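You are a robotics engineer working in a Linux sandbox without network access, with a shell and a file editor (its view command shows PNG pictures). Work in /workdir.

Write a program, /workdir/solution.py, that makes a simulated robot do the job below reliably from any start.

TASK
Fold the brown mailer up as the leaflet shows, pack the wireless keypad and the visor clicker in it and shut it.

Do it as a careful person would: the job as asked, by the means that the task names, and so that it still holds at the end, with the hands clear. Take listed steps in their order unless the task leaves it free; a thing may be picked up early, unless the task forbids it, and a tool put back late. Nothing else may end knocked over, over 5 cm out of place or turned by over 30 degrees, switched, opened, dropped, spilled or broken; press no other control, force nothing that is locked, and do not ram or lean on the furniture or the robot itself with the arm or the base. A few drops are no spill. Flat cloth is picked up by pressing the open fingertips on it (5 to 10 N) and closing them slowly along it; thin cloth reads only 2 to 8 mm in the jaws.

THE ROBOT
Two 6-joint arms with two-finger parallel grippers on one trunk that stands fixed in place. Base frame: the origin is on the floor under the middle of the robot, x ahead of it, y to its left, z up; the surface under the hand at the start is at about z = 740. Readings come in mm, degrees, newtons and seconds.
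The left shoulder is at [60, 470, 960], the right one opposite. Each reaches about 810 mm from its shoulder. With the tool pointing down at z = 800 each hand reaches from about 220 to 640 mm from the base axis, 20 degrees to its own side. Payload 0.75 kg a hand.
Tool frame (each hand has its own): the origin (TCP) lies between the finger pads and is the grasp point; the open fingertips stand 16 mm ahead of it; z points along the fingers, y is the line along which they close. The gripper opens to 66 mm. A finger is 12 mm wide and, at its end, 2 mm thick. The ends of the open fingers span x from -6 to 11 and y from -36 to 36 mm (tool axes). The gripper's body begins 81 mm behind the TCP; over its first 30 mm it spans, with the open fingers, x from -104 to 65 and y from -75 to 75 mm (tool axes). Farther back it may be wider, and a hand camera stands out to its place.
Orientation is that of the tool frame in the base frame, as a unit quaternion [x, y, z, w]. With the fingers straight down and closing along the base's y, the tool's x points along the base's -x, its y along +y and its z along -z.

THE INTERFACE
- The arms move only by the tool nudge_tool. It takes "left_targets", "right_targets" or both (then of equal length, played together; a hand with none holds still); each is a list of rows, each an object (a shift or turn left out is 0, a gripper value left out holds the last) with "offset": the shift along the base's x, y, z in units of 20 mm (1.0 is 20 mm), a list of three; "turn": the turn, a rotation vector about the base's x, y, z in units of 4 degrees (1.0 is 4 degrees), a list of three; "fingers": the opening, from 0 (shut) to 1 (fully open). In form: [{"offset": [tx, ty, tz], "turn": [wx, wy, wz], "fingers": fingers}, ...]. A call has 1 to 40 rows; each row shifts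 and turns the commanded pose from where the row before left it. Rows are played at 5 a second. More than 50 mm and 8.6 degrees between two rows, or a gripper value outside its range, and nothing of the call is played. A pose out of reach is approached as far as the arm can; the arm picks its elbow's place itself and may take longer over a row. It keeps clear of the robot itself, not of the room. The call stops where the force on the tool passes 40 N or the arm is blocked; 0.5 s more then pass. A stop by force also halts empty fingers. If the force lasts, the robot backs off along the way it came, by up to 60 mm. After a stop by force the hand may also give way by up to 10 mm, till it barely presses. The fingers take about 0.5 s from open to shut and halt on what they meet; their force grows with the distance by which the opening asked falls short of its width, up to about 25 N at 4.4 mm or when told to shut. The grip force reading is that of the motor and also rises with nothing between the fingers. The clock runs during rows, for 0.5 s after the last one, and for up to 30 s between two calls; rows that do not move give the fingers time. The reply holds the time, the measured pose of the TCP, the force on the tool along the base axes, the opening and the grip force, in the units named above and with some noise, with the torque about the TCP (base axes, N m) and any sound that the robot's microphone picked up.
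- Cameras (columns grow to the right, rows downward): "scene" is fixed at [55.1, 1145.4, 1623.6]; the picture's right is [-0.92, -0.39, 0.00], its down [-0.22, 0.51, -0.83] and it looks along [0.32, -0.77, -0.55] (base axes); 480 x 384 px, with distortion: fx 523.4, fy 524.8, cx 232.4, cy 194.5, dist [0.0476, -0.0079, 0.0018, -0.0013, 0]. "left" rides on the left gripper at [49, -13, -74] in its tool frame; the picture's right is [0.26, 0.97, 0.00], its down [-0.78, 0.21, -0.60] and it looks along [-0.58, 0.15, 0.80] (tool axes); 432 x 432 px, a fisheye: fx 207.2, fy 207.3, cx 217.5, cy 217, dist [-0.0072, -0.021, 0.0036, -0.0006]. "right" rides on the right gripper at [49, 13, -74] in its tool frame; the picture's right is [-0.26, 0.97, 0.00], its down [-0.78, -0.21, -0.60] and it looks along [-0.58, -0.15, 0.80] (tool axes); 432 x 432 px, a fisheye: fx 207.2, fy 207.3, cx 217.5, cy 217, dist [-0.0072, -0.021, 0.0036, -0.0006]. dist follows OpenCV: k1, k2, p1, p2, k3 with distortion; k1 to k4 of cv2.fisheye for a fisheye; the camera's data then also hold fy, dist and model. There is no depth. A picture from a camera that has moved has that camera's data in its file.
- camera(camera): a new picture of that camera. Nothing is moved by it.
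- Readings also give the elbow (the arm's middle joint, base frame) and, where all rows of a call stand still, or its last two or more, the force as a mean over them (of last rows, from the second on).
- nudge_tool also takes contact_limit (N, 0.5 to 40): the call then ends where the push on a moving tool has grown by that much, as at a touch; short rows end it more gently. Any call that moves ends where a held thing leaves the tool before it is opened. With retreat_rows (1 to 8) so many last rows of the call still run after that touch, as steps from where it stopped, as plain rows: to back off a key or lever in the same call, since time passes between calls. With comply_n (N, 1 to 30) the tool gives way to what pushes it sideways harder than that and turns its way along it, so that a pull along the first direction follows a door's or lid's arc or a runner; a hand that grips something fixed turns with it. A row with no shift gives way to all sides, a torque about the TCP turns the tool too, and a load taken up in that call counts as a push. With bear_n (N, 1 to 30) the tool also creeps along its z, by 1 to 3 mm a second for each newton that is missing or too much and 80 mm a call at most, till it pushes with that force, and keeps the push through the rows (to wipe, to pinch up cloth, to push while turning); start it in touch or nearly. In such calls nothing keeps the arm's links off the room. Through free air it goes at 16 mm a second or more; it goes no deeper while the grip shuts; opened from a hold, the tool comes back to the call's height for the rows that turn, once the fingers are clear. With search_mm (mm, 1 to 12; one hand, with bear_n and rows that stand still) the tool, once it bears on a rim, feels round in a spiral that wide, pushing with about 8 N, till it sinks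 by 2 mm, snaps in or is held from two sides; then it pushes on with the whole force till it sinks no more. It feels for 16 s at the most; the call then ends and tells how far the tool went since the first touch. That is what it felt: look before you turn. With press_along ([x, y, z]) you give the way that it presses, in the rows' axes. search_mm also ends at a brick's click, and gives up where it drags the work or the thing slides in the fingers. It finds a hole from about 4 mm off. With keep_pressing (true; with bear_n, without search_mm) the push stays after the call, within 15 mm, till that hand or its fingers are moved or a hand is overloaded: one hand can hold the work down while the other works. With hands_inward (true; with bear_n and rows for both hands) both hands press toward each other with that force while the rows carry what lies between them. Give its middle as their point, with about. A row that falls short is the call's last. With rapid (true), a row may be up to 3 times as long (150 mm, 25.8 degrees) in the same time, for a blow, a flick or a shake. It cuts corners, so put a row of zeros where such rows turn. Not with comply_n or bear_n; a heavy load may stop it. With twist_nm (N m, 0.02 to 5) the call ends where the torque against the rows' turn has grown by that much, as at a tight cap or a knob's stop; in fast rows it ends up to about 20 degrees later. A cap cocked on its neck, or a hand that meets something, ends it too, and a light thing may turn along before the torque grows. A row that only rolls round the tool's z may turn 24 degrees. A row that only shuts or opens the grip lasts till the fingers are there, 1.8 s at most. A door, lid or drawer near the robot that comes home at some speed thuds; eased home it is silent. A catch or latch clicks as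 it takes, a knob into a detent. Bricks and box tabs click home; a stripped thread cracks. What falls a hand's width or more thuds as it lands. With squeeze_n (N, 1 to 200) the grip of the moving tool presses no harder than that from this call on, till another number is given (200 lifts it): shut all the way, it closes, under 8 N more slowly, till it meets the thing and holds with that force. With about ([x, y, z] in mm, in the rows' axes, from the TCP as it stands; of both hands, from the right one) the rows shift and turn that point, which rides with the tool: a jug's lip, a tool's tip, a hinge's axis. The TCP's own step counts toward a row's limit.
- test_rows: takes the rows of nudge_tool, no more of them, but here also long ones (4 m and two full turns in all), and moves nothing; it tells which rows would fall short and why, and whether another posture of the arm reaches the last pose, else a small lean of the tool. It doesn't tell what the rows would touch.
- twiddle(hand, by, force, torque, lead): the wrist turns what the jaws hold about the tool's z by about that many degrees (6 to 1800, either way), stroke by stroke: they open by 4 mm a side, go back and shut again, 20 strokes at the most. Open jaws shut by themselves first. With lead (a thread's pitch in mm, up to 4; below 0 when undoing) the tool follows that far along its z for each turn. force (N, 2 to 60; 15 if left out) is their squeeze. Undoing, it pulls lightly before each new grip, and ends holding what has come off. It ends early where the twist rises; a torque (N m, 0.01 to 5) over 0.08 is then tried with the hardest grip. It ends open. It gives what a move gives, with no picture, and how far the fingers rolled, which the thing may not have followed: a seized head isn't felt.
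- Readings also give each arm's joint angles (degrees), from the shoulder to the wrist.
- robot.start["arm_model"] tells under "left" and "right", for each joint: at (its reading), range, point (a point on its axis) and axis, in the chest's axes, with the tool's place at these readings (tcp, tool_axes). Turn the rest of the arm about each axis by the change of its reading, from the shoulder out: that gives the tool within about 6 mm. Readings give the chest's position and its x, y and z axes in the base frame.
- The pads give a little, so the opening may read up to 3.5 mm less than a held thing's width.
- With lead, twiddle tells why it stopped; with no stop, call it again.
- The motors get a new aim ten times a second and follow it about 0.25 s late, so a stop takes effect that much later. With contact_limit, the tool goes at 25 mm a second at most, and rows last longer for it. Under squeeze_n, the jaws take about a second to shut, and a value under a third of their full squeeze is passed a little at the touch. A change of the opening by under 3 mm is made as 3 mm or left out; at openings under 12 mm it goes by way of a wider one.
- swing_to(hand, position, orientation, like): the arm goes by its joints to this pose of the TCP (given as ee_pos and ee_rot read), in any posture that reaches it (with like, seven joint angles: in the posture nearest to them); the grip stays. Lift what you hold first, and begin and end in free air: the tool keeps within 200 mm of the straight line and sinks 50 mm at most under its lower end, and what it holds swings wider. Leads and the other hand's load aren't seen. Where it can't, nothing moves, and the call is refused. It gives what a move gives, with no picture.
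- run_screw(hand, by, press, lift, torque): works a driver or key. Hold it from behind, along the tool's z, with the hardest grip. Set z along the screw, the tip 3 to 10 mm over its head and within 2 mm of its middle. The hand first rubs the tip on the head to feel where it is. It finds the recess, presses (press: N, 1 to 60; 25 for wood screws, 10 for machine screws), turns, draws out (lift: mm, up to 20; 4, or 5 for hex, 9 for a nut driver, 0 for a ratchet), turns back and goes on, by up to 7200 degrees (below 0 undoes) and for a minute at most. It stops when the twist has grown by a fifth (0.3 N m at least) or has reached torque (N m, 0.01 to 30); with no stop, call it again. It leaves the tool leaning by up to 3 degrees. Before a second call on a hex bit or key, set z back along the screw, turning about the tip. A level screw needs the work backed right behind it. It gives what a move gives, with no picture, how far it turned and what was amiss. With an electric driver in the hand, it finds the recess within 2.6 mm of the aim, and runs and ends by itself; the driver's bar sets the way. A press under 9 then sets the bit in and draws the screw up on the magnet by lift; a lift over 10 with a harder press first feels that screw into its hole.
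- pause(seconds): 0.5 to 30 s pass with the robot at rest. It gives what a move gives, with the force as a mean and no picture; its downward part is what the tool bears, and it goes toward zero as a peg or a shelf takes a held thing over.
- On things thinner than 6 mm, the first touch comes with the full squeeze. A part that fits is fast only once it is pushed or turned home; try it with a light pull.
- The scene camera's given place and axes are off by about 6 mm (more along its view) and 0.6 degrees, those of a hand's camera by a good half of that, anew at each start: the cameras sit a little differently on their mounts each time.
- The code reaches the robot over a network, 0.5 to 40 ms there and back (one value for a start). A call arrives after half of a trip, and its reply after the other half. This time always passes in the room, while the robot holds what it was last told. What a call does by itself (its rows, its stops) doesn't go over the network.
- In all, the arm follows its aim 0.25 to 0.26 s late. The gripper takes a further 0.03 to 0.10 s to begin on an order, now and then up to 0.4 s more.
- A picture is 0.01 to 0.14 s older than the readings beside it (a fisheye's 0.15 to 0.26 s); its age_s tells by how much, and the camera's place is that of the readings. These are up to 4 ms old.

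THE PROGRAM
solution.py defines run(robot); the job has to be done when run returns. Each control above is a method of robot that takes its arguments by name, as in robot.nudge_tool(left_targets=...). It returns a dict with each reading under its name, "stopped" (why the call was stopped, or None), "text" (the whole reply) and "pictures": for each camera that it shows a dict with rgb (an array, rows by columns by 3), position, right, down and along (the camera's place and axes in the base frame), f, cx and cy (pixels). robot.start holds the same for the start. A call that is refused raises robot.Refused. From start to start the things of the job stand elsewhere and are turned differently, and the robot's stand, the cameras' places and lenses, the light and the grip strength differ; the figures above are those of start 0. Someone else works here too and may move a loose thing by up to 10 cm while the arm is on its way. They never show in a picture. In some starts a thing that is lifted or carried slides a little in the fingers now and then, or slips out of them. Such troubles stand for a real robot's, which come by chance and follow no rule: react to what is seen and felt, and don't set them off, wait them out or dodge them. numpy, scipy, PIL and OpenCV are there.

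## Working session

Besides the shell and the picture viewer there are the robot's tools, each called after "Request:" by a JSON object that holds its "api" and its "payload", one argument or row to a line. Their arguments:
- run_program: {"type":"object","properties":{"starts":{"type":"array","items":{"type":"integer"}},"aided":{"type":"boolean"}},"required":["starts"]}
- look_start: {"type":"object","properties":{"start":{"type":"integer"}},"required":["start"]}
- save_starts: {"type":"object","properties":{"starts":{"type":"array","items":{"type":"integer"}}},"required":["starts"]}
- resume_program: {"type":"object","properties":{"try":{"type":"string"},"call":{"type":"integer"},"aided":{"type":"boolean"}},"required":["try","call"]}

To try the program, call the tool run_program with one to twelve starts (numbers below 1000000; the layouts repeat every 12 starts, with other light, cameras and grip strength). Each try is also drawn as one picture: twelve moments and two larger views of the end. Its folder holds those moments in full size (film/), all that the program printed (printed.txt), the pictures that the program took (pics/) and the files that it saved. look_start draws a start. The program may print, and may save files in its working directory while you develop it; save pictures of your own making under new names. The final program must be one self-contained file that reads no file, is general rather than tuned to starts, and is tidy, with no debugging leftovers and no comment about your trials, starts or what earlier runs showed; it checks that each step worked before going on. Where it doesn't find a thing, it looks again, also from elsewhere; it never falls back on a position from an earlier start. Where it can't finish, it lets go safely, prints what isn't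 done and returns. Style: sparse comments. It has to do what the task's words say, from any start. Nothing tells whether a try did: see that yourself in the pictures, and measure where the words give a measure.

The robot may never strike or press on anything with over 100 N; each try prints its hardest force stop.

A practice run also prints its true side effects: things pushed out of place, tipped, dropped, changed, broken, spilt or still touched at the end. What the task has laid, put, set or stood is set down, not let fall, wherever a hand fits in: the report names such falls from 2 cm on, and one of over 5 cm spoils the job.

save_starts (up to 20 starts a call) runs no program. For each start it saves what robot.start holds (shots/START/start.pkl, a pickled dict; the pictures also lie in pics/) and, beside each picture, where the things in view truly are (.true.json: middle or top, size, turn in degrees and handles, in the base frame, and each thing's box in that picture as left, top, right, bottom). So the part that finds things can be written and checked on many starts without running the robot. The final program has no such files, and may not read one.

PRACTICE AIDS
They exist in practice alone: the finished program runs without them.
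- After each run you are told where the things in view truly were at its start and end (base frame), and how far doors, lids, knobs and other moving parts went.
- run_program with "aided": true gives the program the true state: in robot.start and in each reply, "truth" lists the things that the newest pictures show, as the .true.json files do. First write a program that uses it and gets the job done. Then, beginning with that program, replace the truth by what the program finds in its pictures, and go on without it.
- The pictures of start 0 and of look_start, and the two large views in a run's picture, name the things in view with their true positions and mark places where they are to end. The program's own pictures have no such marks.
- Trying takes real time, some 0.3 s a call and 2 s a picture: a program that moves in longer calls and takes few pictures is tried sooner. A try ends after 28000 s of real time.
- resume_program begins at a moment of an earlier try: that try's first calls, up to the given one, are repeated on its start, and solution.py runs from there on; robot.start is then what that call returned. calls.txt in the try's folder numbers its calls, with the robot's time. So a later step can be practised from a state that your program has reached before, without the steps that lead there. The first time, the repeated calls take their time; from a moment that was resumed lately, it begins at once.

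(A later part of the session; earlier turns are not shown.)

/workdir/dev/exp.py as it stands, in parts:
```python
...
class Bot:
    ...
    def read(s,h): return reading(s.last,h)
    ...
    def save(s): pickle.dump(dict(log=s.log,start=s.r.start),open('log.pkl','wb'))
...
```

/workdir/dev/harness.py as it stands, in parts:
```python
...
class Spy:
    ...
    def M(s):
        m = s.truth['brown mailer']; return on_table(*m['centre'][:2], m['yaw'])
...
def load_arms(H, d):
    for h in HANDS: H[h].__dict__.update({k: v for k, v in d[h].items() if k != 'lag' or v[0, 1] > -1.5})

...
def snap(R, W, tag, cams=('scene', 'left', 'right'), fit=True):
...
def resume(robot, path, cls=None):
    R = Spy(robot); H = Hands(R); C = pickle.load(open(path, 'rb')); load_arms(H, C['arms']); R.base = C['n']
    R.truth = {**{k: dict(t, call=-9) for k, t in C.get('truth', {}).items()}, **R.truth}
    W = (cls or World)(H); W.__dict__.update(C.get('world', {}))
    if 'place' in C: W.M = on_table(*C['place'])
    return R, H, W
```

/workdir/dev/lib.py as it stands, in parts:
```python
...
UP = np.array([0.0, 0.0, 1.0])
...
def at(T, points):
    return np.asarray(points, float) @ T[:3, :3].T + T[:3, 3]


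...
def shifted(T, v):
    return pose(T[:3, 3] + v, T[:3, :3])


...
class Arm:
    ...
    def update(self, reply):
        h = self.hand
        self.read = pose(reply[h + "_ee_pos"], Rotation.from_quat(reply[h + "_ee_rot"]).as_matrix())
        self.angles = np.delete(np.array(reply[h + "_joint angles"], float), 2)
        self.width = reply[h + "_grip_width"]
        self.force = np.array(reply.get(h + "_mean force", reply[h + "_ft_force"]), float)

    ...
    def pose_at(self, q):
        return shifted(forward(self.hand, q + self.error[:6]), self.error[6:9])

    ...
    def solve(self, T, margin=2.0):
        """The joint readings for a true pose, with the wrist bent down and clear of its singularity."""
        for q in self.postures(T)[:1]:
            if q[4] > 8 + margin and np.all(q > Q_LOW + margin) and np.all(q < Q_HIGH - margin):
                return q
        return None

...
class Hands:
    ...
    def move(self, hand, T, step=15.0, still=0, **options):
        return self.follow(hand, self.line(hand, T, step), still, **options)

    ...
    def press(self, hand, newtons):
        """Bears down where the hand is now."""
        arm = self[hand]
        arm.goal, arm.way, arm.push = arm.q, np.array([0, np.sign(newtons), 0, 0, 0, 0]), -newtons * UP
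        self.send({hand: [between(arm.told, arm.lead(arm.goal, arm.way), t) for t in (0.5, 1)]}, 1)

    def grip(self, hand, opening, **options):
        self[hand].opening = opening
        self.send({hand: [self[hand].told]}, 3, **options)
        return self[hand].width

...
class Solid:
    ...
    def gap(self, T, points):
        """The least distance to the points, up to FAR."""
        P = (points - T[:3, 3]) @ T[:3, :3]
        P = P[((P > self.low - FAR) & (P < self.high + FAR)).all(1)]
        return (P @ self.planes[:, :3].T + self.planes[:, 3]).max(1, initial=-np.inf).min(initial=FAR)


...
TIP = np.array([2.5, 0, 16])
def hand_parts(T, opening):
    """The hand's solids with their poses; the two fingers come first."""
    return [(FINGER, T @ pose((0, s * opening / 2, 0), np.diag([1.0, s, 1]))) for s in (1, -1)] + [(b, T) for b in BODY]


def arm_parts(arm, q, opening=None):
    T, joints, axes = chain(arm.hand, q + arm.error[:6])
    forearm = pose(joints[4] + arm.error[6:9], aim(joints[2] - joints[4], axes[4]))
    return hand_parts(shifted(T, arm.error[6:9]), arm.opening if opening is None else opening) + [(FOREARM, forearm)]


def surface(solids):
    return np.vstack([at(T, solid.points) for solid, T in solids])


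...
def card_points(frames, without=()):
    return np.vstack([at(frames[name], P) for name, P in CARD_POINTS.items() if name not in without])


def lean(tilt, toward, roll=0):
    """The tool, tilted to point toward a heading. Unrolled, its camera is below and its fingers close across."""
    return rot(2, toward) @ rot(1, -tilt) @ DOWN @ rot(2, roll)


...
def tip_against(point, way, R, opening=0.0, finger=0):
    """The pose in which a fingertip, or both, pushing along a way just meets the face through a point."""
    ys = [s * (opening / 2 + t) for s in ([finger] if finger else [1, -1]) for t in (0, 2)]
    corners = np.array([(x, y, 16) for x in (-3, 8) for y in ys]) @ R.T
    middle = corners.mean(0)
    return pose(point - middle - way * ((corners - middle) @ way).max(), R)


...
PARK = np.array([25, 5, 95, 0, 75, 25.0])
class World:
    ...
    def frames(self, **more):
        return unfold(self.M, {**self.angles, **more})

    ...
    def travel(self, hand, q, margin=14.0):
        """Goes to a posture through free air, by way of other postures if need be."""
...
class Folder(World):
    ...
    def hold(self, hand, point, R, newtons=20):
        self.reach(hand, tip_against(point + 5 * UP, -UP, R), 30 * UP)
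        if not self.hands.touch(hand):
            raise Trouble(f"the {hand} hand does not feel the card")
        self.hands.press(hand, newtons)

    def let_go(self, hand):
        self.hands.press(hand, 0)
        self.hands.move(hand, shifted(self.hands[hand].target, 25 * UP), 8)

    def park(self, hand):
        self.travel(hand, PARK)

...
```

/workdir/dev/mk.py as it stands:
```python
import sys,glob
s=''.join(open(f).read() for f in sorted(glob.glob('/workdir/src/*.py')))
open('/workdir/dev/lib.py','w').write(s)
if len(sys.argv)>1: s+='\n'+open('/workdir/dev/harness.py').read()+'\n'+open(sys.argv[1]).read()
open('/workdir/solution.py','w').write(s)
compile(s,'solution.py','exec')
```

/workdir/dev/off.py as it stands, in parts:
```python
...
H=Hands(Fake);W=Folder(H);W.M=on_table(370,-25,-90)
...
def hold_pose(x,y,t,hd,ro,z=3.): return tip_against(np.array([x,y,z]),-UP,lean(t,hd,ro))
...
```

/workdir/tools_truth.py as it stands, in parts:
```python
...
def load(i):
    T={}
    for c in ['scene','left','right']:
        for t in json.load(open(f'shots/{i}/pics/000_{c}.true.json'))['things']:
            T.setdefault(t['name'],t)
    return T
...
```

Request:
{"api": "resume_program", "payload": {
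  "try": "033_start55",
  "call": 177,
  "aided": true
}}

```text
start 55: the program crashed; ended at 324 s after 47 calls; force stops 0; side effects: wj mailer front is still touched; wj mailer left front ear is still touched; wj mailer back is still touched; wj mailer left inner is still touched; picture: runs/034_start55/film.png
truly, at the start (base frame, mm): brown mailer middle [315.0, 5.0, 741.0], turned -84.0 degrees; wireless keypad middle [530.0, -281.0, 749.0], turned -144.0 degrees; brown mailer inside top [319.0, 5.0, 743.0], turned -84.0 degrees; visor clicker middle [429.0, 254.0, 748.0], turned 108.0 degrees; brown mailer right back ear middle [411.0, -96.0, 741.0], turned to 0.0 degrees (shut 90.0, open 0.0); brown mailer right wall top middle [330.0, -148.0, 741.0], turned to 0.0 degrees (shut 90.0, open 0.0); brown mailer right inner wall middle [333.0, -181.0, 741.0], turned to 0.0 degrees (shut 90.0, open 0.0); brown mailer right outer wall middle [327.0, -114.0, 741.0], turned to -0.0 degrees (shut 90.0, open 0.0); brown mailer right lid wing middle [497.0, -77.0, 741.0], turned to 0.0 degrees (shut 90.0, open 0.0); brown mailer right front ear middle [240.0, -113.0, 741.0], turned to -0.0 degrees (shut 90.0, open 0.0); brown mailer back wall middle [401.0, 13.0, 741.0], turned to -0.0 degrees (shut 90.0, open 0.0); brown mailer lid middle [486.0, 22.0, 741.0], turned to -0.0 degrees (shut 90.0, open 0.0); brown mailer front wall middle [228.0, -4.0, 741.0], turned to 0.0 degrees (shut 90.0, open 0.0); brown mailer left outer wall middle [303.0, 123.0, 741.0], turned to -0.0 degrees (shut 90.0, open 0.0); brown mailer left front ear middle [219.0, 105.0, 741.0], turned to -0.0 degrees (shut 90.0, open 0.0); brown mailer left wall top middle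 [300.0, 157.0, 741.0], turned to 0.0 degrees (shut 90.0, open 0.0)
truly, at the end (base frame, mm): brown mailer middle [312.0, -46.0, 751.0], turned -63.0 degrees; wireless keypad middle [551.0, -219.0, 749.0], turned -156.0 degrees; brown mailer inside top [316.0, -44.0, 752.0], turned -63.0 degrees; visor clicker middle [429.0, 254.0, 748.0], turned 108.0 degrees; brown mailer back wall middle [389.0, -6.0, 741.0], turned to 9.8 degrees (shut 90.0, open 0.0); brown mailer front wall middle [237.0, -84.0, 772.0], turned to 12.4 degrees (shut 90.0, open 0.0); brown mailer left back ear middle [337.0, 91.0, 742.0], turned to 0.7 degrees (shut 90.0, open 0.0); brown mailer left front ear middle [197.0, 11.0, 788.0], turned to 44.0 degrees (shut 90.0, open 0.0); brown mailer lid middle [465.0, 32.0, 742.0], turned to 0.4 degrees (shut 90.0, open 0.0); brown mailer left lid wing middle [420.0, 121.0, 742.0], turned to 0.9 degrees (shut 90.0, open 0.0); brown mailer left outer wall middle [258.0, 60.0, 755.0], turned to 7.2 degrees (shut 90.0, open 0.0); brown mailer right front ear middle [291.0, -170.0, 789.0], turned to 50.7 degrees (shut 90.0, open 0.0); brown mailer left wall top middle [244.0, 90.0, 759.0], turned to 3.0 degrees (shut 90.0, open 0.0); brown mailer right back ear middle [437.0, -105.0, 744.0], turned to 4.9 degrees (shut 90.0, open 0.0); brown mailer left inner wall middle [230.0, 120.0, 766.0], turned to 2.5 degrees (shut 90.0, open 0.0); brown mailer right lid wing middle [511.0, -56.0, 742.0], turned to 0.0 degrees (shut 90.0, open 0.0)
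truly, parts that move: brown mailer right back ear turns from 90 (shut) to 0 (open) degrees: 0 at the start, -0.7 to 25.6 on the way, 4.9 at the end; brown mailer right wall top turns from 90 (shut) to 0 (open) degrees: 0 at the start, 0 to 3 on the way, 0.6 at the end; brown mailer right inner wall turns from 90 (shut) to 0 (open) degrees: 0 at the start, 0 to 0 on the way, -0 at the end; brown mailer right outer wall turns from 90 (shut) to 0 (open) degrees: -0 at the start, -2 to 2.7 on the way, 2.1 at the end; brown mailer right lid wing turns from 90 (shut) to 0 (open) degrees: 0 at the start, -0.6 to 0 on the way, 0 at the end; brown mailer right front ear turns from 90 (shut) to 0 (open) degrees: -0 at the start, -0 to 50.7 on the way, 50.7 at the end; brown mailer back wall turns from 90 (shut) to 0 (open) degrees: -0 at the start, -0 to 134.9 on the way, 9.8 at the end; brown mailer lid turns from 90 (shut) to 0 (open) degrees: -0 at the start, -8.8 to 13.2 on the way, 0.4 at the end
5.2 -108.7   37.1]
  [31] ODD right hand out of reach, approached as far as the arm can: row 13 (row 13: the arm would meet the robot's body; short by 19.0 mm and 2.0 degrees)
in [ -17.8 -117.    40.7] [ 0.9  0.9 -2.4]
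up [ -0.4 -25.1  92.8] 96.15012742059498
[36] hooked: box 312,-46,-63 TILT 10 back=10 front=13 Lfe=44 Linner=2 Louter=7 Ltop=3 Rbe=5 Rfe=51 Router?=2 | fit [0.4 2.2] -0.1 0.15
  [37] ODD right hand out of reach, approached as far as the arm can: row 3 (row 3: the arm would meet the robot's body; short by 28.0 mm and 4.0 degrees)
  [38] ODD right hand out of reach, approached as far as the arm can: row 1 (row 1: the arm would meet the robot's body; short by 16.0 mm and 1.0 degrees)
  [40] ODD right hand out of reach, approached as far as the arm can: row 1 (row 1: the arm would meet the robot's body; short by 8.0 mm and 1.0 degrees)
  [41] ODD right hand out of reach, approached as far as the arm can: row 1 (row 1: the arm would meet the robot's body; short by 5.0 mm and 0.0 degrees)
  [42] ODD right hand out of reach, approached as far as the arm can: row 1 (row 1: the arm would meet the robot's body; short by 6.0 mm and 0.0 degrees)
  [43] ODD right hand out of reach, approached as far as the arm can: row 1 (row 1: the arm would meet the robot's body; short by 8.0 mm and 0.0 degrees)
  [44] ODD right hand out of reach, approached as far as the arm can: row 1 (row 1: the arm would meet the robot's body; short by 11.0 mm and 1.0 degrees)
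  [45] ODD right hand out of reach, approached as far as the arm can: row 1 (row 1: the arm would meet the robot's body; short by 12.0 mm and 1.0 degrees)
  [46] ODD right hand out of reach, approached as far as the arm can: row 1 (row 1: the arm would meet the robot's body; short by 14.0 mm and 0.0 degrees)
  [47] ODD right hand out of reach, approached as far as the arm can: row 1 (row 1: the arm would meet the robot's body; short by 17.0 mm and 0.0 degrees)
Traceback (most recent call last):
  File "solution.py", line 1014, in run
    W.hook('right',c,w,61,58,st);snap(R,W,'hooked');a0=W.angles['front']
    ~~~~~~^^^^^^^^^^^^^^^^^^^^^^
  File "solution.py", line 888, in hook
    raise Trouble(f"the {hand} hand does not feel the table")
<run_path>.Trouble: the right hand does not feel the table
```

```bash
cd /workdir && head -12 runs/034_start55/printed.txt | cut -c1-250; head -30 runs/034_start55/calls.txt | cut -c1-150 | tail -5; tail -50 runs/034_start55/calls.txt | cut -c1-120 | head -12
```

```text
[21] held: box 340,-32,-63 TILT 64 back=64 Rbe=5 | fit [ 3.9 -9.2] -3.7 0.15
  [23] ODD right hand out of reach, approached as far as the arm can: row 25 (row 25: the arm would meet the robot's body; short by 3.0 mm and 1.0 degrees)
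  [24] ODD right hand out of reach, approached as far as the arm can: row 1 (row 1: the arm would meet the robot's body; short by 12.0 mm and 1.0 degrees)
  [26] ODD right hand out of reach, approached as far as the arm can: row 1 (row 1: the arm would meet the robot's body; short by 5.0 mm and 0.0 degrees)
touch [  -5.2 -108.7   37.1]
  [31] ODD right hand out of reach, approached as far as the arm can: row 13 (row 13: the arm would meet the robot's body; short by 19.0 mm and 2.0 degrees)
in [ -17.8 -117.    40.7] [ 0.9  0.9 -2.4]
up [ -0.4 -25.1  92.8] 96.15012742059498
[36] hooked: box 312,-46,-63 TILT 10 back=10 front=13 Lfe=44 Linner=2 Louter=7 Ltop=3 Rbe=5 Rfe=51 Router?=2 | fit [0.4 2.2] -0.1 0.15
  [37] ODD right hand out of reach, approached as far as the arm can: row 3 (row 3: the arm would meet the robot's body; short by 28.0 mm and 4.0 degrees)
  [38] ODD right hand out of reach, approached as far as the arm can: row 1 (row 1: the arm would meet the robot's body; short by 16.0 mm and 1.0 degrees)
  [40] ODD right hand out of reach, approached as far as the arm can: row 1 (row 1: the arm would meet the robot's body; short by 8.0 mm and 1.0 degrees)
26 69.5 s camera
27 73.9 s nudge_tool
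28 73.9 s camera
29 78.5 s nudge_tool
30 78.5 s camera
175 258.2 s camera
176 258.2 s camera
177 258.2 s camera
178 259.4 s nudge_tool
179 260.7 s nudge_tool
180 265.8 s nudge_tool
181 274.7 s nudge_tool
182 282.0 s nudge_tool
183 283.5 s nudge_tool
184 284.4 s nudge_tool
185 285.4 s nudge_tool
186 286.3 s nudge_tool
```

View /workdir/runs/034_start55/film.png

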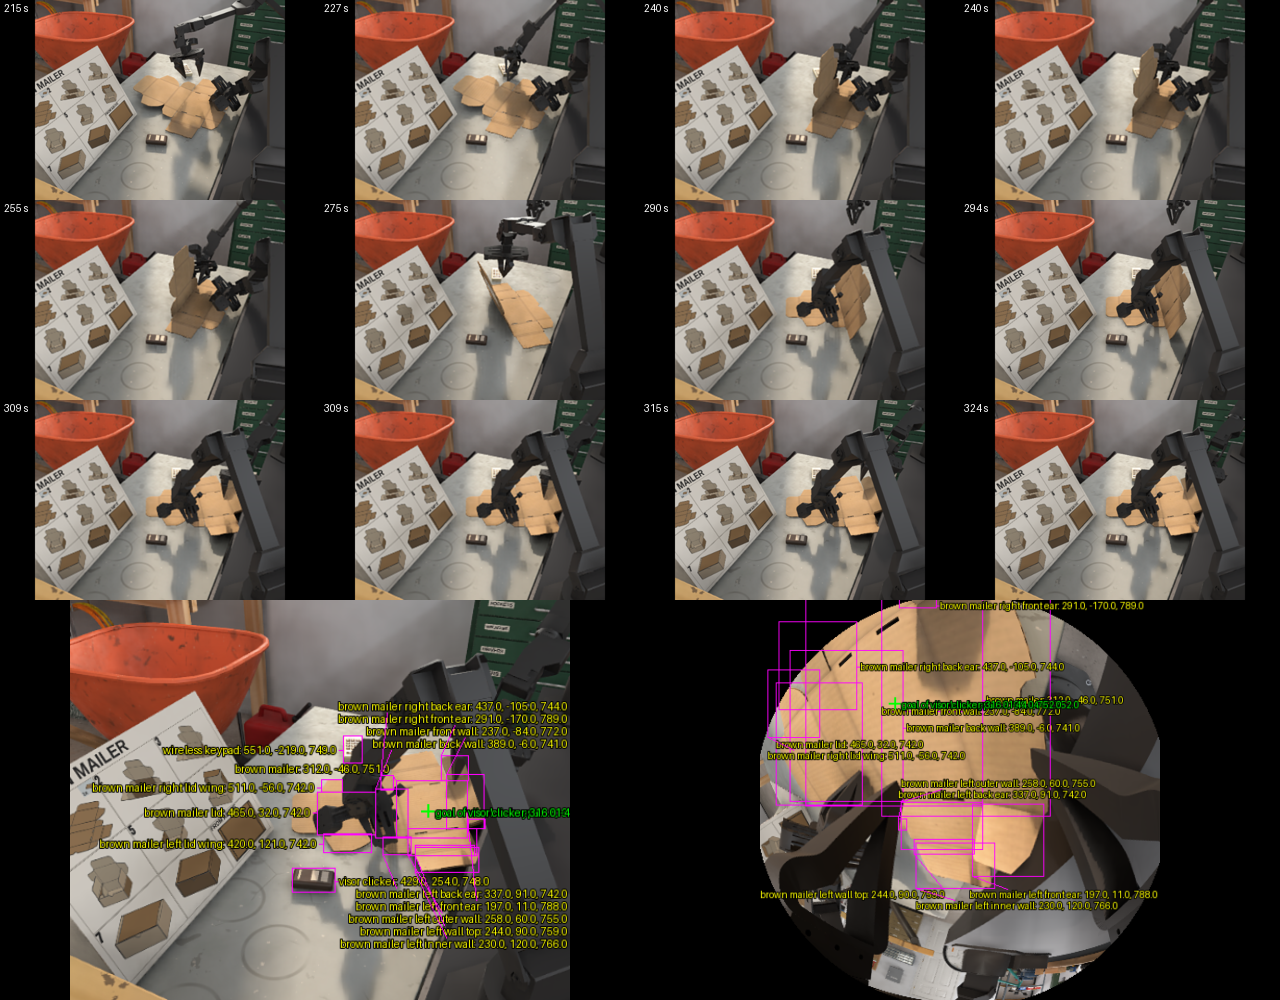

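```bash
cd /workdir && cat > dev/t7.py <<'EOF'
exec(open('/workdir/dev/off.py').read())
C=pickle.load(open('/workdir/runs/033_start55/mark_back.pkl','rb'));load_arms(H,C['arms']);W.__dict__.update(C['world']);print(W.angles,W.M[:3,3])
def run(paths,*a,**k):
    for h,path in paths.items():
        card=card_points(W.frames())
        for q in path[::2]:
            P=arm_parts(H[h],q);print(h,q.round(),at(inv(W.M)@H[h].pose_at(q),TIP).round(),[round(s.gap(T,card)) for s,T in P])
        H[h].goal=path[-1]
H.run=run
H['left'].goal=H['left'].solve(shifted(H['left'].target,25*UP));H['right'].goal=PARK
W.travel('left',H['left'].solve(W.M@shifted(hold_pose(-50,-8,43,-9,228,8),30*UP)))
EOF
timeout 100 python3 dev/t7.py; ls runs/034_start55/film
```

```text
{'right inner': -0.0, 'left inner': -0.0, 'right top': 1.1, 'left back ear': -1.2, 'left top': 0.7, 'left wing': -0.0, 'right back ear': 4.8, 'right outer': 0.0, 'left outer': 0.1, 'right wing': -0.6, 'right front ear': 0.1, 'left front ear': 0.5, 'front': 0.3, 'back': 75.6, 'lid': -0.1, 'tuck': -0.0} [370.5 -26.1 740. ]
left [  74.   48.   78.  -60.   43. -162.] [ 47. -28.  55.] [30, 30, 30, 30, 30, 30, 30]
left [  74.   42.   78.  -55.   46. -169.] [ 46. -29. 104.] [30, 30, 30, 30, 30, 30, 30]
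left [  71.   41.   79.  -48.   46. -155.] [ 25. -21.  95.] [30, 30, 30, 30, 30, 30, 30]
left [  69.   40.   81.  -40.   46. -142.] [  5. -16.  87.] [30, 30, 30, 30, 30, 30, 30]
left [  67.   39.   82.  -33.   46. -128.] [-13. -14.  81.] [30, 30, 30, 30, 30, 30, 30]
left [  64.   37.   83.  -26.   47. -114.] [-30. -14.  76.] [30, 30, 30, 30, 30, 30, 30]
left [  62.   36.   84.  -18.   47. -101.] [-44. -15.  73.] [30, 30, 30, 30, 30, 30, 30]
left [ 59.  35.  86. -11.  47. -87.] [-55. -18.  71.] [30, 30, 30, 30, 30, 30, 30]
left [ 57.  34.  87.  -4.  47. -73.] [-64. -21.  72.] [30, 30, 30, 30, 30, 30, 30]
left [ 55.  33.  88.   4.  48. -60.] [-71. -24.  75.] [30, 30, 30, 30, 30, 30, 30]
left [ 52.  31.  90.  11.  48. -46.] [-76. -27.  80.] [30, 30, 30, 30, 30, 30, 30]
left [ 50.  30.  91.  18.  48. -32.] [-78. -29.  87.] [30, 30, 30, 30, 30, 30, 30]
left [ 47.  29.  92.  26.  48. -19.] [-79. -28.  97.] [30, 30, 30, 30, 30, 29, 30]
left [45. 28. 93. 33. 48. -5.] [-79. -26. 108.] [30, 30, 30, 30, 30, 26, 30]
left [43. 27. 95. 40. 49.  9.] [-78. -21. 122.] [30, 30, 30, 30, 30, 26, 30]
left [40. 26. 96. 48. 49. 22.] [-78. -14. 138.] [30, 30, 30, 30, 30, 30, 30]
left [38. 24. 97. 55. 49. 36.] [-79.  -3. 155.] [30, 30, 30, 30, 30, 30, 30]
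left [39. 32. 96. 62. 44. 28.] [-60.  -4. 100.] [30, 30, 30, 30, 30, 30, 30]
left [41. 40. 96. 68. 40. 20.] [-50.  -8.  42.] [30, 29, 23, 30, 30, 14, 30]
00_215s.png
01_227s.png
02_240s.png
03_240s.png
04_255s.png
05_275s.png
06_290s.png
07_294s.png
08_309s.png
09_309s.png
10_315s.png
11_324s.png
```

```bash
cd /workdir && python3 - <<'EOF'
from PIL import Image
ims=[Image.open(f'runs/034_start55/film/{n}.png') for n in ('04_255s','05_275s','06_290s')]
print(ims[0].size)
S=Image.new('RGB',(ims[0].width*3,ims[0].height))
for i,m in enumerate(ims): S.paste(m,(i*m.width,0))
S.save('v/s.png')
import pickle,numpy as np
np.set_printoptions(precision=1,suppress=True)
d=pickle.load(open('runs/034_start55/d_021_held.pkl','rb'))
for h in d['arms']: print(h,d['arms'][h]['angles'],d['arms'][h]['goal'])
d=pickle.load(open('runs/033_start55/mark_back.pkl','rb'))
for h in d['arms']: print(h,d['arms'][h]['angles'],d['arms'][h]['goal'],d['arms'][h]['push'])
EOF
tail -50 runs/034_start55/calls.txt | cut -c1-120 | sed -n 13,26p
```

```text
(640, 400)
left [41.  45.1 95.  75.1 38.6 13.2] [41.1 44.8 94.9 73.9 38.5 13.8]
right [24.7  4.6 94.9  0.3 75.3 24.5] [25.  5. 95.  0. 75. 25.]
left [  74.1   54.2   77.   -66.7   40.8 -154.8] [  73.7   53.9   76.7  -65.    40.7 -155.2] [ -0.  -0. -24.]
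right [  15.3   39.3  109.1   85.5   64.2 -124.6] [  15.2   39.1  108.8   85.5   63.8 -124.1] [0. 0. 0.]
187 287.2 s nudge_tool
188 288.1 s nudge_tool
189 288.8 s nudge_tool
190 289.6 s nudge_tool
191 290.3 s nudge_tool
192 291.0 s nudge_tool
193 291.7 s nudge_tool
194 292.4 s nudge_tool
195 293.6 s nudge_tool
196 293.6 s camera
197 293.6 s camera
198 293.6 s camera
199 295.6 s nudge_tool
200 301.2 s nudge_tool
```

View /workdir/v/s.png

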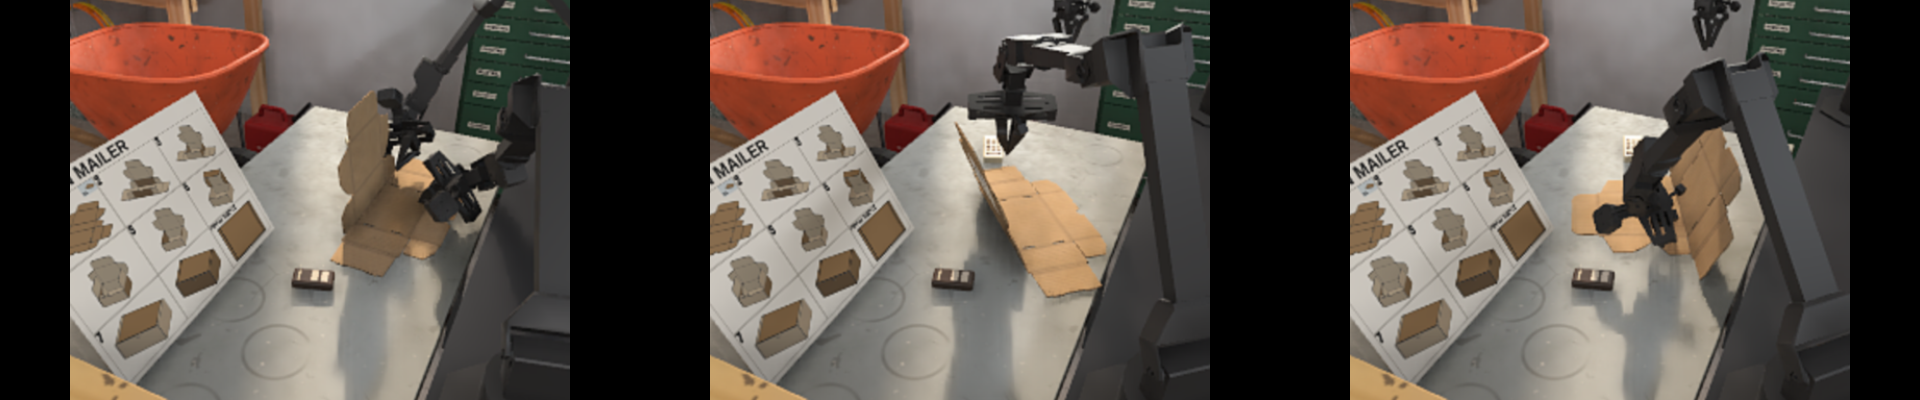

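```bash
cd /workdir && cat > dev/e6.py <<'EOF'
def run(robot):
    R,H,W=resume(robot,'/workdir/runs/033_start55/mark_back.pkl',Folder)
    W.let_go('left');snap(R,W,'letgo',('scene',),False)
    run0=H.run
    def run(paths,*a,**k):
        for h,path in paths.items():
            card=card_points(W.frames())
            for i in range(0,len(path),5):
                q=path[i:i+5][-1];P=arm_parts(H[h],q);run0({h:path[i:i+5]});print(h,q.round(),(H[h].q-q).round(),at(inv(W.M)@H[h].pose_at(q),TIP).round(),[round(s.gap(T,card)) for s,T in P],end='');snap(R,W,'go',('scene',),False)
        return True
    H.run=run
    W.park('right');W.travel('left',H['left'].solve(W.M@shifted(tip_against(np.array([-50,-8,8.]),-UP,lean(43,-9,228)),30*UP)))
EOF
python3 dev/mk.py dev/e6.py
```

```text
(no output)
```

Request:
{"api": "resume_program", "payload": {
  "try": "033_start55",
  "call": 177,
  "aided": true
}}

```text
start 55: the program ran to its end; ended at 290 s after 31 calls; force stops 0; side effects: wj mailer left dust is still touched; picture: runs/035_start55/film.png
truly, at the start (base frame, mm): brown mailer middle [315.0, 5.0, 741.0], turned -84.0 degrees; wireless keypad middle [530.0, -281.0, 749.0], turned -144.0 degrees; brown mailer inside top [319.0, 5.0, 743.0], turned -84.0 degrees; visor clicker middle [429.0, 254.0, 748.0], turned 108.0 degrees; brown mailer right back ear middle [411.0, -96.0, 741.0], turned to 0.0 degrees (shut 90.0, open 0.0); brown mailer right wall top middle [330.0, -148.0, 741.0], turned to 0.0 degrees (shut 90.0, open 0.0); brown mailer right inner wall middle [333.0, -181.0, 741.0], turned to 0.0 degrees (shut 90.0, open 0.0); brown mailer right outer wall middle [327.0, -114.0, 741.0], turned to -0.0 degrees (shut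 90.0, open 0.0); brown mailer right lid wing middle [497.0, -77.0, 741.0], turned to 0.0 degrees (shut 90.0, open 0.0); brown mailer right front ear middle [240.0, -113.0, 741.0], turned to -0.0 degrees (shut 90.0, open 0.0); brown mailer back wall middle [401.0, 13.0, 741.0], turned to -0.0 degrees (shut 90.0, open 0.0); brown mailer lid middle [486.0, 22.0, 741.0], turned to -0.0 degrees (shut 90.0, open 0.0); brown mailer front wall middle [228.0, -4.0, 741.0], turned to 0.0 degrees (shut 90.0, open 0.0); brown mailer left outer wall middle [303.0, 123.0, 741.0], turned to -0.0 degrees (shut 90.0, open 0.0); brown mailer left front ear middle [219.0, 105.0, 741.0], turned to -0.0 degrees (shut 90.0, open 0.0); brown mailer left wall top middle [300.0, 157.0, 741.0], turned to 0.0 degrees (shut 90.0, open 0.0)
truly, at the end (base frame, mm): brown mailer middle [334.0, -71.0, 753.0], turned -57.0 degrees; wireless keypad middle [557.0, -240.0, 749.0], turned -142.0 degrees; brown mailer inside top [338.0, -68.0, 753.0], turned -57.0 degrees; visor clicker middle [429.0, 254.0, 748.0], turned 108.0 degrees; brown mailer left lid wing middle [407.0, 95.0, 808.0], turned to -1.3 degrees (shut 90.0, open 0.0); brown mailer left back ear middle [341.0, 65.0, 758.0], turned to -0.0 degrees (shut 90.0, open 0.0); brown mailer back wall middle [402.0, -27.0, 759.0], turned to 46.1 degrees (shut 90.0, open 0.0); brown mailer lid middle [461.0, 11.0, 808.0], turned to -0.0 degrees (shut 90.0, open 0.0); brown mailer left outer wall middle [270.0, 29.0, 753.0], turned to 0.8 degrees (shut 90.0, open 0.0); brown mailer tuck flap middle [514.0, 46.0, 858.0], turned to 10.5 degrees (shut 90.0, open 0.0); brown mailer left wall top middle [251.0, 58.0, 754.0], turned to -0.6 degrees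 (shut 90.0, open 0.0); brown mailer left inner wall middle [233.0, 86.0, 754.0], turned to -0.3 degrees (shut 90.0, open 0.0); brown mailer right lid wing middle [515.0, -72.0, 808.0], turned to -0.6 degrees (shut 90.0, open 0.0); brown mailer right back ear middle [459.0, -121.0, 760.0], turned to 4.9 degrees (shut 90.0, open 0.0); brown mailer left front ear middle [204.0, -24.0, 769.0], turned to -0.9 degrees (shut 90.0, open 0.0); brown mailer front wall middle [262.0, -117.0, 769.0], turned to -1.5 degrees (shut 90.0, open 0.0)
truly, parts that move: brown mailer right back ear turns from 90 (shut) to 0 (open) degrees: 0 at the start, 0 to 4.9 on the way, 4.9 at the end; brown mailer right wall top turns from 90 (shut) to 0 (open) degrees: 0 at the start, 0 to 1.1 on the way, 0.7 at the end; brown mailer right inner wall turns from 90 (shut) to 0 (open) degrees: 0 at the start, 0 to 0 on the way, -0 at the end; brown mailer right outer wall turns from 90 (shut) to 0 (open) degrees: -0 at the start, -0.1 to 0.7 on the way, 0.3 at the end; brown mailer right lid wing turns from 90 (shut) to 0 (open) degrees: 0 at the start, -0.6 to 0 on the way, -0.6 at the end; brown mailer right front ear turns from 90 (shut) to 0 (open) degrees: -0 at the start, -0 to 0.1 on the way, 0 at the end; brown mailer back wall turns from 90 (shut) to 0 (open) degrees: -0 at the start, -0 to 75.6 on the way, 46.1 at the end; brown mailer lid turns from 90 (shut) to 0 (open) degrees: -0 at the start, -0.1 to -0 on the way, -0 at the end
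[3] letgo: box 373,-29,-91 TILT 16 back=71 Rbe=5 
right [ 17.  31. 106.  66.  66. -90.] [-0.  0.  0.  0. -0. -1.] [149.  41. 122.] [30, 30, 30, 30, 30, 30, 30][5] go: box 373,-28,-91 TILT 16 back=71 Rbe=5 
right [ 20.  24. 103.  47.  69. -56.] [-0.  0.  0.  1.  0. -1.] [172.  22. 149.] [30, 30, 30, 30, 30, 30, 30][7] go: box 373,-28,-91 TILT 17 back=71 Rbe=5 
right [ 22.  16.  99.  27.  71. -22.] [-0.  0.  1.  0. -0. -1.] [209.  23. 180.] [30, 30, 30, 30, 30, 30, 30][9] go: box 373,-28,-91 TILT 17 back=71 Rbe=5 
right [24.  8. 96.  8. 74. 11.] [-0.  0.  0.  0.  0. -0.] [255.  40. 225.] [30, 30, 30, 30, 30, 30, 30][11] go: box 373,-28,-91 TILT 17 back=71 Rbe=5 
right [25.  5. 95.  0. 75. 25.] [-0.  0.  0.  0. -0. -0.] [275.  49. 249.] [30, 30, 30, 30, 30, 30, 30][13] go: box 373,-28,-91 TILT 17 back=71 Rbe=5 
left [  67.   46.   77.  -47.   47. -123.] [ 0.  0. -0. -0.  0. -0.] [ 0. 13. 58.] [30, 30, 30, 30, 30, 30, 30][15] go: box 381,25,-52 TILT 26 back=69 Rbe=5 
left [ 61.  41.  75. -30.  52. -88.] [ 0.  0. -1.  0.  1. -0.] [-41.  36.  85.] [30, 30, 30, 30, 30, 30, 30][17] go: box 374,24,-48 back=69 Rbe=5 
left [ 54.  36.  74. -13.  57. -53.] [-0.  0. -1.  0.  1. -0.] [-68.  43. 117.] [30, 30, 27, 30, 30, 30, 30][19] go: box 374,24,-48 back=69 Rbe=5 
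left [ 48.  31.  73.   5.  63. -19.] [-0.  0. -0.  0.  0. -0.] [-81.  43. 162.] [30, 30, 30, 30, 30, 30, 30][21] go: box 374,24,-48 back=69 Rbe=5 
left [41. 27. 71. 22. 68. 16.] [ 0.  0. -0.  0.  0. -0.] [-85.  41. 223.] [30, 30, 30, 30, 30, 30, 30][23] go: box 374,24,-48 back=69 Rbe=5 
left [34. 22. 70. 39. 73. 51.] [ 0.  0.  0. -0. -0.  0.] [-90.  42. 303.] [30, 30, 30, 30, 30, 30, 30][25] go: box 374,24,-48 back=69 Rbe=5 
left [35. 23. 83. 49. 62. 47.] [ 0.  0. -0. -0. -0.  0.] [-74.  24. 239.] [30, 30, 30, 30, 30, 30, 30][27] go: box 374,24,-48 back=69 Rbe=5 
left [39. 28. 97. 58. 47. 32.] [-0. -0. -0. -0. -0.  1.] [-69.  -3. 128.] [30, 30, 30, 30, 30, 30, 30][29] go: box 362,-5,-45 TILT 3 back=65 Rbe=5 
left [41. 40. 96. 68. 40. 20.] [-2. -0. -1.  0. -0. -1.] [-50.  -8.  42.] [30, 29, 30, 30, 30, 16, 30][31] go: box 334,-71,-57 TILT 11 back=46 Rbe=5 tuck=10
```

```bash
cd /workdir && cat > dev/t7.py <<'EOF'
exec(open('/workdir/dev/off.py').read())
import glob
for r in ('019','020','022','024','031','033'):
  for f in sorted(glob.glob(f'/workdir/runs/{r}_*/d_*.pkl')):
    C=pickle.load(open(f,'rb'));load_arms(H,C['arms']);a=H['left'];P=surface(hand_parts(a.T,0)[:2]);Q=surface(hand_parts(a.target,0)[:2])
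    print(f[14:],round(P[:,2].min()-740,1),round(Q[:,2].min()-740,1),a.force)
EOF
timeout 100 python3 dev/t7.py
```

```text
019_start55/d_031_dragged.pkl 25.1 28.2 [ 0.8 -0.7 -4.6]
019_start55/d_046_held.pkl 3.8 4.2 [ 3.1 -2.1 22.8]
019_start55/d_062_hooked.pkl 3.8 4.2 [ 2.7 -0.4 24.1]
019_start55/d_067_over.pkl 3.8 4.2 [ 2.5  0.  24.9]
019_start55/d_071_front.pkl 3.8 4.2 [ 1.9  0.1 24.5]
020_start55/d_018_held.pkl 2.7 3.3 [ 0.5  0.9 25.7]
020_start55/d_033_hooked.pkl 2.5 3.3 [-0.9  3.4 27.9]
020_start55/d_038_over.pkl 3.4 3.3 [ 3.2 -1.8  0.6]
020_start55/d_042_front.pkl 3.4 3.3 [ 0.1  0.  -0.3]
022_start55/d_018_hooked.pkl 2.6 3.3 [-0.6  4.3 27.6]
022_start55/d_033_hooked.pkl 2.6 3.3 [-1.3  2.9 27.1]
022_start55/d_046_over.pkl 2.6 3.3 [ 0.   1.3 26.9]
022_start55/d_050_front.pkl 2.7 3.3 [-0.3  3.  26.7]
024_start55/d_017_held.pkl 1.4 2.9 [ 0.4 -5.2 25.2]
024_start55/d_032_hooked.pkl 1.3 2.9 [ 1.5 -5.  26.8]
024_start55/d_045_hooked.pkl 1.3 2.9 [ 0.4 -4.1 27.3]
024_start55/d_058_under.pkl 1.7 2.9 [-1.3  3.2  4.2]
024_start55/d_062_a45.pkl 1.9 2.9 [ 0.   1.1 -0.3]
024_start55/d_066_a85.pkl 1.9 2.9 [ 0.  -0.2  0.3]
024_start55/d_070_a123.pkl 1.9 2.9 [-1.2 -1.   1. ]
024_start55/d_075_over.pkl 1.9 2.9 [-0.3 -0.1  0.5]
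024_start55/d_079_back.pkl 1.9 2.9 [0.4 1.2 0.3]
031_start55/d_018_hooked.pkl 1.3 2.9 [ 0.6 -3.1 27.1]
031_start55/d_032_hooked.pkl 1.2 2.9 [-0.8 -3.6 27.9]
033_start55/d_013_before.pkl 1.2 2.9 [-2.3  2.  29.5]
033_start55/d_017_under.pkl 1.2 2.9 [-2.4  0.4 29.3]
033_start55/d_021_a60.pkl 1.3 2.9 [-2.5  1.  29.2]
033_start55/d_025_a90.pkl 1.3 2.9 [-2.2 -0.1 29.1]
033_start55/d_029_a124.pkl 1.5 2.9 [-3.3  2.3 31.2]
033_start55/d_034_over.pkl 2.1 2.9 [-5.8  3.8 33.6]
033_start55/d_039_back.pkl 1.3 2.9 [-3.9  1.1 29.5]
```

```bash
cd /workdir && cat > dev/e6.py <<'EOF'
def run(robot):
    R,H,W=resume(robot,'/workdir/runs/019_start55/mark_held.pkl',Folder);h='left'
    def low(): return round(surface(hand_parts(H[h].T,0)[:2])[:,2].min()-740,1)
    W.let_go(h);snap(R,W,'free',('scene',),False)
    for N in (16,22,28):
      for p,l in (((-15,33),(30,37,140)),((-50,-8),(43,-9,228)),((45,-35),(46,70,-90)),((45,-35),(46,70,-100))):
        W.hold(h,np.array([*p,3.]),lean(*l),4);z0=low();H.press(h,N);R.pause(seconds=3);H.grip(h,0);z1=low();f=H[h].force[2]
        H.press(h,0);z2=low();H.move(h,shifted(H[h].target,10*UP),8);print(N,l,z0,z1,z2,round(f),end=' ');snap(R,W,'free',('scene',),False)
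        m=R.truth['brown mailer']
        if m.get('tilt') or m['centre'][2]>742.5: print('STUCK',m);return
EOF
python3 dev/mk.py dev/e6.py
```

```text
(no output)
```

Request:
{"api": "resume_program", "payload": {
  "try": "019_start55",
  "call": 89,
  "aided": true
}}

```text
start 55: the program ran to its end; ended at 259 s after 74 calls; force stops 0; side effects: wj mailer is still touched; picture: runs/036_start55/film.png
truly, at the start (base frame, mm): brown mailer middle [315.0, 5.0, 741.0], turned -84.0 degrees; wireless keypad middle [530.0, -281.0, 749.0], turned -144.0 degrees; brown mailer inside top [319.0, 5.0, 743.0], turned -84.0 degrees; visor clicker middle [429.0, 254.0, 748.0], turned 108.0 degrees; brown mailer right back ear middle [411.0, -96.0, 741.0], turned to 0.0 degrees (shut 90.0, open 0.0); brown mailer right wall top middle [330.0, -148.0, 741.0], turned to 0.0 degrees (shut 90.0, open 0.0); brown mailer right inner wall middle [333.0, -181.0, 741.0], turned to 0.0 degrees (shut 90.0, open 0.0); brown mailer right outer wall middle [327.0, -114.0, 741.0], turned to -0.0 degrees (shut 90.0, open 0.0); brown mailer right lid wing middle [497.0, -77.0, 741.0], turned to 0.0 degrees (shut 90.0, open 0.0); brown mailer right front ear middle [240.0, -113.0, 741.0], turned to -0.0 degrees (shut 90.0, open 0.0); brown mailer back wall middle [401.0, 13.0, 741.0], turned to -0.0 degrees (shut 90.0, open 0.0); brown mailer lid middle [486.0, 22.0, 741.0], turned to -0.0 degrees (shut 90.0, open 0.0); brown mailer front wall middle [228.0, -4.0, 741.0], turned to 0.0 degrees (shut 90.0, open 0.0); brown mailer left outer wall middle [303.0, 123.0, 741.0], turned to -0.0 degrees (shut 90.0, open 0.0); brown mailer left front ear middle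 [219.0, 105.0, 741.0], turned to -0.0 degrees (shut 90.0, open 0.0); brown mailer left wall top middle [300.0, 157.0, 741.0], turned to 0.0 degrees (shut 90.0, open 0.0)
truly, at the end (base frame, mm): brown mailer middle [377.0, -31.0, 749.0], turned -89.0 degrees; wireless keypad middle [530.0, -281.0, 749.0], turned -144.0 degrees; brown mailer inside top [382.0, -31.0, 751.0], turned -89.0 degrees; visor clicker middle [429.0, 254.0, 748.0], turned 108.0 degrees; brown mailer right outer wall middle [380.0, -150.0, 749.0], turned to 0.0 degrees (shut 90.0, open 0.0); brown mailer front wall middle [291.0, -33.0, 752.0], turned to 0.1 degrees (shut 90.0, open 0.0); brown mailer right wall top middle [381.0, -184.0, 749.0], turned to 0.6 degrees (shut 90.0, open 0.0); brown mailer right inner wall middle [382.0, -217.0, 750.0], turned to -0.0 degrees (shut 90.0, open 0.0); brown mailer right front ear middle [294.0, -143.0, 752.0], turned to 0.0 degrees (shut 90.0, open 0.0); brown mailer right back ear middle [466.0, -139.0, 747.0], turned to 0.0 degrees (shut 90.0, open 0.0); brown mailer back wall middle [465.0, -29.0, 747.0], turned to 0.0 degrees (shut 90.0, open 0.0); brown mailer left front ear middle [289.0, 77.0, 752.0], turned to 0.1 degrees (shut 90.0, open 0.0); brown mailer left outer wall middle [375.0, 88.0, 749.0], turned to 0.0 degrees (shut 90.0, open 0.0); brown mailer right lid wing middle [553.0, -126.0, 744.0], turned to 0.0 degrees (shut 90.0, open 0.0); brown mailer left wall top middle [374.0, 122.0, 749.0], turned to 0.7 degrees (shut 90.0, open 0.0); brown mailer left back ear middle [461.0, 81.0, 747.0], turned to 0.1 degrees (shut 90.0, open 0.0)
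truly, parts that move: brown mailer right back ear turns from 90 (shut) to 0 (open) degrees: 0 at the start, 0 to 0.1 on the way, 0 at the end; brown mailer right wall top turns from 90 (shut) to 0 (open) degrees: 0 at the start, 0 to 0.6 on the way, 0.6 at the end; brown mailer right inner wall turns from 90 (shut) to 0 (open) degrees: 0 at the start, 0 to 0 on the way, -0 at the end; brown mailer right outer wall turns from 90 (shut) to 0 (open) degrees: -0 at the start, -0 to -0 on the way, 0 at the end; brown mailer right lid wing turns from 90 (shut) to 0 (open) degrees: 0 at the start, 0 to 0 on the way, 0 at the end; brown mailer right front ear turns from 90 (shut) to 0 (open) degrees: -0 at the start, -0 to -0 on the way, 0 at the end; brown mailer back wall turns from 90 (shut) to 0 (open) degrees: -0 at the start, -0 to -0 on the way, 0 at the end; brown mailer lid turns from 90 (shut) to 0 (open) degrees: -0 at the start, -0 to -0 on the way, 0 at the end
[3] free: box 376,-27,-89  
16 (30, 37, 140) 2.8 2.2 2.7 20 [20] free: box 376,-27,-89  
16 (43, -9, 228) 2.7 2.4 2.9 22 [38] free: box 377,-29,-89  
16 (46, 70, -90) 2.8 2.2 2.7 20 [58] free: box 378,-29,-89  
16 (46, 70, -100) 2.5 1.3 1.6 19 [74] free: box 377,-31,-89 TILT 2  
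STUCK {'name': 'brown mailer', 'centre': [377.0, -31.0, 749.0], 'size': [176.0, 113.0, 3.0], 'yaw': -89.0, 'tilt': 2, 'foot_top_z': [746.0, 752.0], 'call': 74}
```

```bash
cd /workdir
cat > dev/e6.py <<'EOF'
def run(robot):
    R,H,W=resume(robot,'/workdir/runs/019_start55/mark_held.pkl',Folder);h='left'
    def low(): return round(surface(hand_parts(H[h].T,0)[:2])[:,2].min()-740,1)
    W.hold('right',np.array([150,0,3.]),lean(25,160),12);W.let_go(h)
    for t,rs in ((0,(0,)),(15,(0,45,90,135,180)),(30,(180,150,120,105,90,75,60,30,0)),(45,(0,30,60,75,83,90,97,105,120,135))):
      out=[]
      for r in rs:
        try: W.hold(h,np.array([-40,0,3.]),lean(t,25,-r),4)
        except Trouble as e: out.append(f'{r}:X');continue
        z0=low();H.press(h,26);H.grip(h,0);z1=low();f=H[h].force[2]
        H.press(h,0);z2=low();H.move(h,shifted(H[h].target,10*UP),8);out.append(f'{r}:{z0},{z1-z0:.1f},{z2-z0:.1f},{f:.0f}')
      print(t,' '.join(out))
EOF
python3 dev/mk.py dev/e6.py
```

```text
(no output)
```

Request:
{"api": "resume_program", "payload": {
  "try": "019_start55",
  "call": 89,
  "aided": true
}}

```text
start 55: the program ran to its end; ended at 549 s after 368 calls; force stops 1, the hardest at 40 N; side effects: none; picture: runs/037_start55/film.png
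truly, at the start (base frame, mm): brown mailer middle [315.0, 5.0, 741.0], turned -84.0 degrees; wireless keypad middle [530.0, -281.0, 749.0], turned -144.0 degrees; brown mailer inside top [319.0, 5.0, 743.0], turned -84.0 degrees; visor clicker middle [429.0, 254.0, 748.0], turned 108.0 degrees; brown mailer right back ear middle [411.0, -96.0, 741.0], turned to 0.0 degrees (shut 90.0, open 0.0); brown mailer right wall top middle [330.0, -148.0, 741.0], turned to 0.0 degrees (shut 90.0, open 0.0); brown mailer right inner wall middle [333.0, -181.0, 741.0], turned to 0.0 degrees (shut 90.0, open 0.0); brown mailer right outer wall middle [327.0, -114.0, 741.0], turned to -0.0 degrees (shut 90.0, open 0.0); brown mailer right lid wing middle [497.0, -77.0, 741.0], turned to 0.0 degrees (shut 90.0, open 0.0); brown mailer right front ear middle [240.0, -113.0, 741.0], turned to -0.0 degrees (shut 90.0, open 0.0); brown mailer back wall middle [401.0, 13.0, 741.0], turned to -0.0 degrees (shut 90.0, open 0.0); brown mailer lid middle [486.0, 22.0, 741.0], turned to -0.0 degrees (shut 90.0, open 0.0); brown mailer front wall middle [228.0, -4.0, 741.0], turned to 0.0 degrees (shut 90.0, open 0.0); brown mailer left outer wall middle [303.0, 123.0, 741.0], turned to -0.0 degrees (shut 90.0, open 0.0); brown mailer left front ear middle [219.0, 105.0, 741.0], turned to -0.0 degrees (shut 90.0, open 0.0); brown mailer left wall top middle [300.0, 157.0, 741.0], turned to 0.0 degrees (shut 90.0, open 0.0)
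truly, at the end (base frame, mm): brown mailer middle [383.0, -23.0, 742.0], turned -84.0 degrees; wireless keypad middle [530.0, -281.0, 749.0], turned -144.0 degrees; visor clicker middle [429.0, 254.0, 748.0], turned 108.0 degrees; brown mailer right wall top middle [400.0, -175.0, 742.0], turned to 0.9 degrees (shut 90.0, open 0.0); brown mailer right outer wall middle [396.0, -141.0, 742.0], turned to 0.3 degrees (shut 90.0, open 0.0); brown mailer right inner wall middle [404.0, -207.0, 745.0], turned to 6.1 degrees (shut 90.0, open 0.0); brown mailer left outer wall middle [370.0, 96.0, 742.0], turned to -1.6 degrees (shut 90.0, open 0.0); brown mailer right front ear middle [310.0, -141.0, 742.0], turned to 1.2 degrees (shut 90.0, open 0.0); brown mailer left wall top middle [366.0, 129.0, 742.0], turned to 0.8 degrees (shut 90.0, open 0.0); brown mailer left back ear middle [456.0, 96.0, 743.0], turned to 0.0 degrees (shut 90.0, open 0.0); brown mailer back wall middle [470.0, -13.0, 742.0], turned to -0.0 degrees (shut 90.0, open 0.0); brown mailer front wall middle [297.0, -32.0, 742.0], turned to 0.1 degrees (shut 90.0, open 0.0); brown mailer left front ear middle [286.0, 77.0, 743.0], turned to 0.5 degrees (shut 90.0, open 0.0); brown mailer right back ear middle [481.0, -122.0, 742.0], turned to 1.2 degrees (shut 90.0, open 0.0); brown mailer left inner wall middle [363.0, 162.0, 742.0], turned to 0.7 degrees (shut 90.0, open 0.0); brown mailer left lid wing middle [544.0, 95.0, 743.0], turned to 0.0 degrees (shut 90.0, open 0.0)
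truly, parts that move: brown mailer right back ear turns from 90 (shut) to 0 (open) degrees: 0 at the start, 0 to 1.4 on the way, 1.2 at the end; brown mailer right wall top turns from 90 (shut) to 0 (open) degrees: 0 at the start, -0.1 to 9.4 on the way, 0.9 at the end; brown mailer right inner wall turns from 90 (shut) to 0 (open) degrees: 0 at the start, 0 to 15.7 on the way, 6.1 at the end; brown mailer right outer wall turns from 90 (shut) to 0 (open) degrees: -0 at the start, -4.4 to 2.2 on the way, 0.3 at the end; brown mailer right lid wing turns from 90 (shut) to 0 (open) degrees: 0 at the start, 0 to 0 on the way, -0 at the end; brown mailer right front ear turns from 90 (shut) to 0 (open) degrees: -0 at the start, -0 to 1.4 on the way, 1.2 at the end; brown mailer back wall turns from 90 (shut) to 0 (open) degrees: -0 at the start, -1.7 to -0 on the way, -0 at the end; brown mailer lid turns from 90 (shut) to 0 (open) degrees: -0 at the start, -0 to -0 on the way, 0 at the end
0 0:3.3,-0.3,3.2,34
15 0:3.4,-0.4,0.1,34 45:3.4,-0.7,0.6,28 90:2.9,-0.5,-0.1,29 135:2.7,-0.4,0.1,31 180:3.1,-0.5,0.0,30
30 180:2.9,-0.4,1.0,29 150:2.7,-0.6,0.1,31 120:2.6,-0.6,0.5,31 105:2.7,-0.7,0.4,29 90:2.8,-0.7,0.0,32 75:2.5,-0.5,0.5,35 60:2.8,-0.6,0.6,31 30:3.4,-0.4,0.0,29 0:3.8,-0.4,0.1,31
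  [327] ODD stopped in row 13 (left hand): the force on the tool passed its limit at 40 N (the readings are from after the stop); the commanded pose is now the measured one
45 0:4.1,-0.5,0.1,28 30:3.8,-0.5,0.2,25 60:3.0,-0.4,0.6,24 75:2.8,-0.3,0.8,28 83:2.7,-1.0,-0.8,24 90:1.8,-0.1,0.3,24 97:2.1,-0.2,0.1,23 105:5.5,-3.2,-2.6,22 120:2.8,-0.7,0.3,31 135:4.8,-2.6,-1.2,26
```

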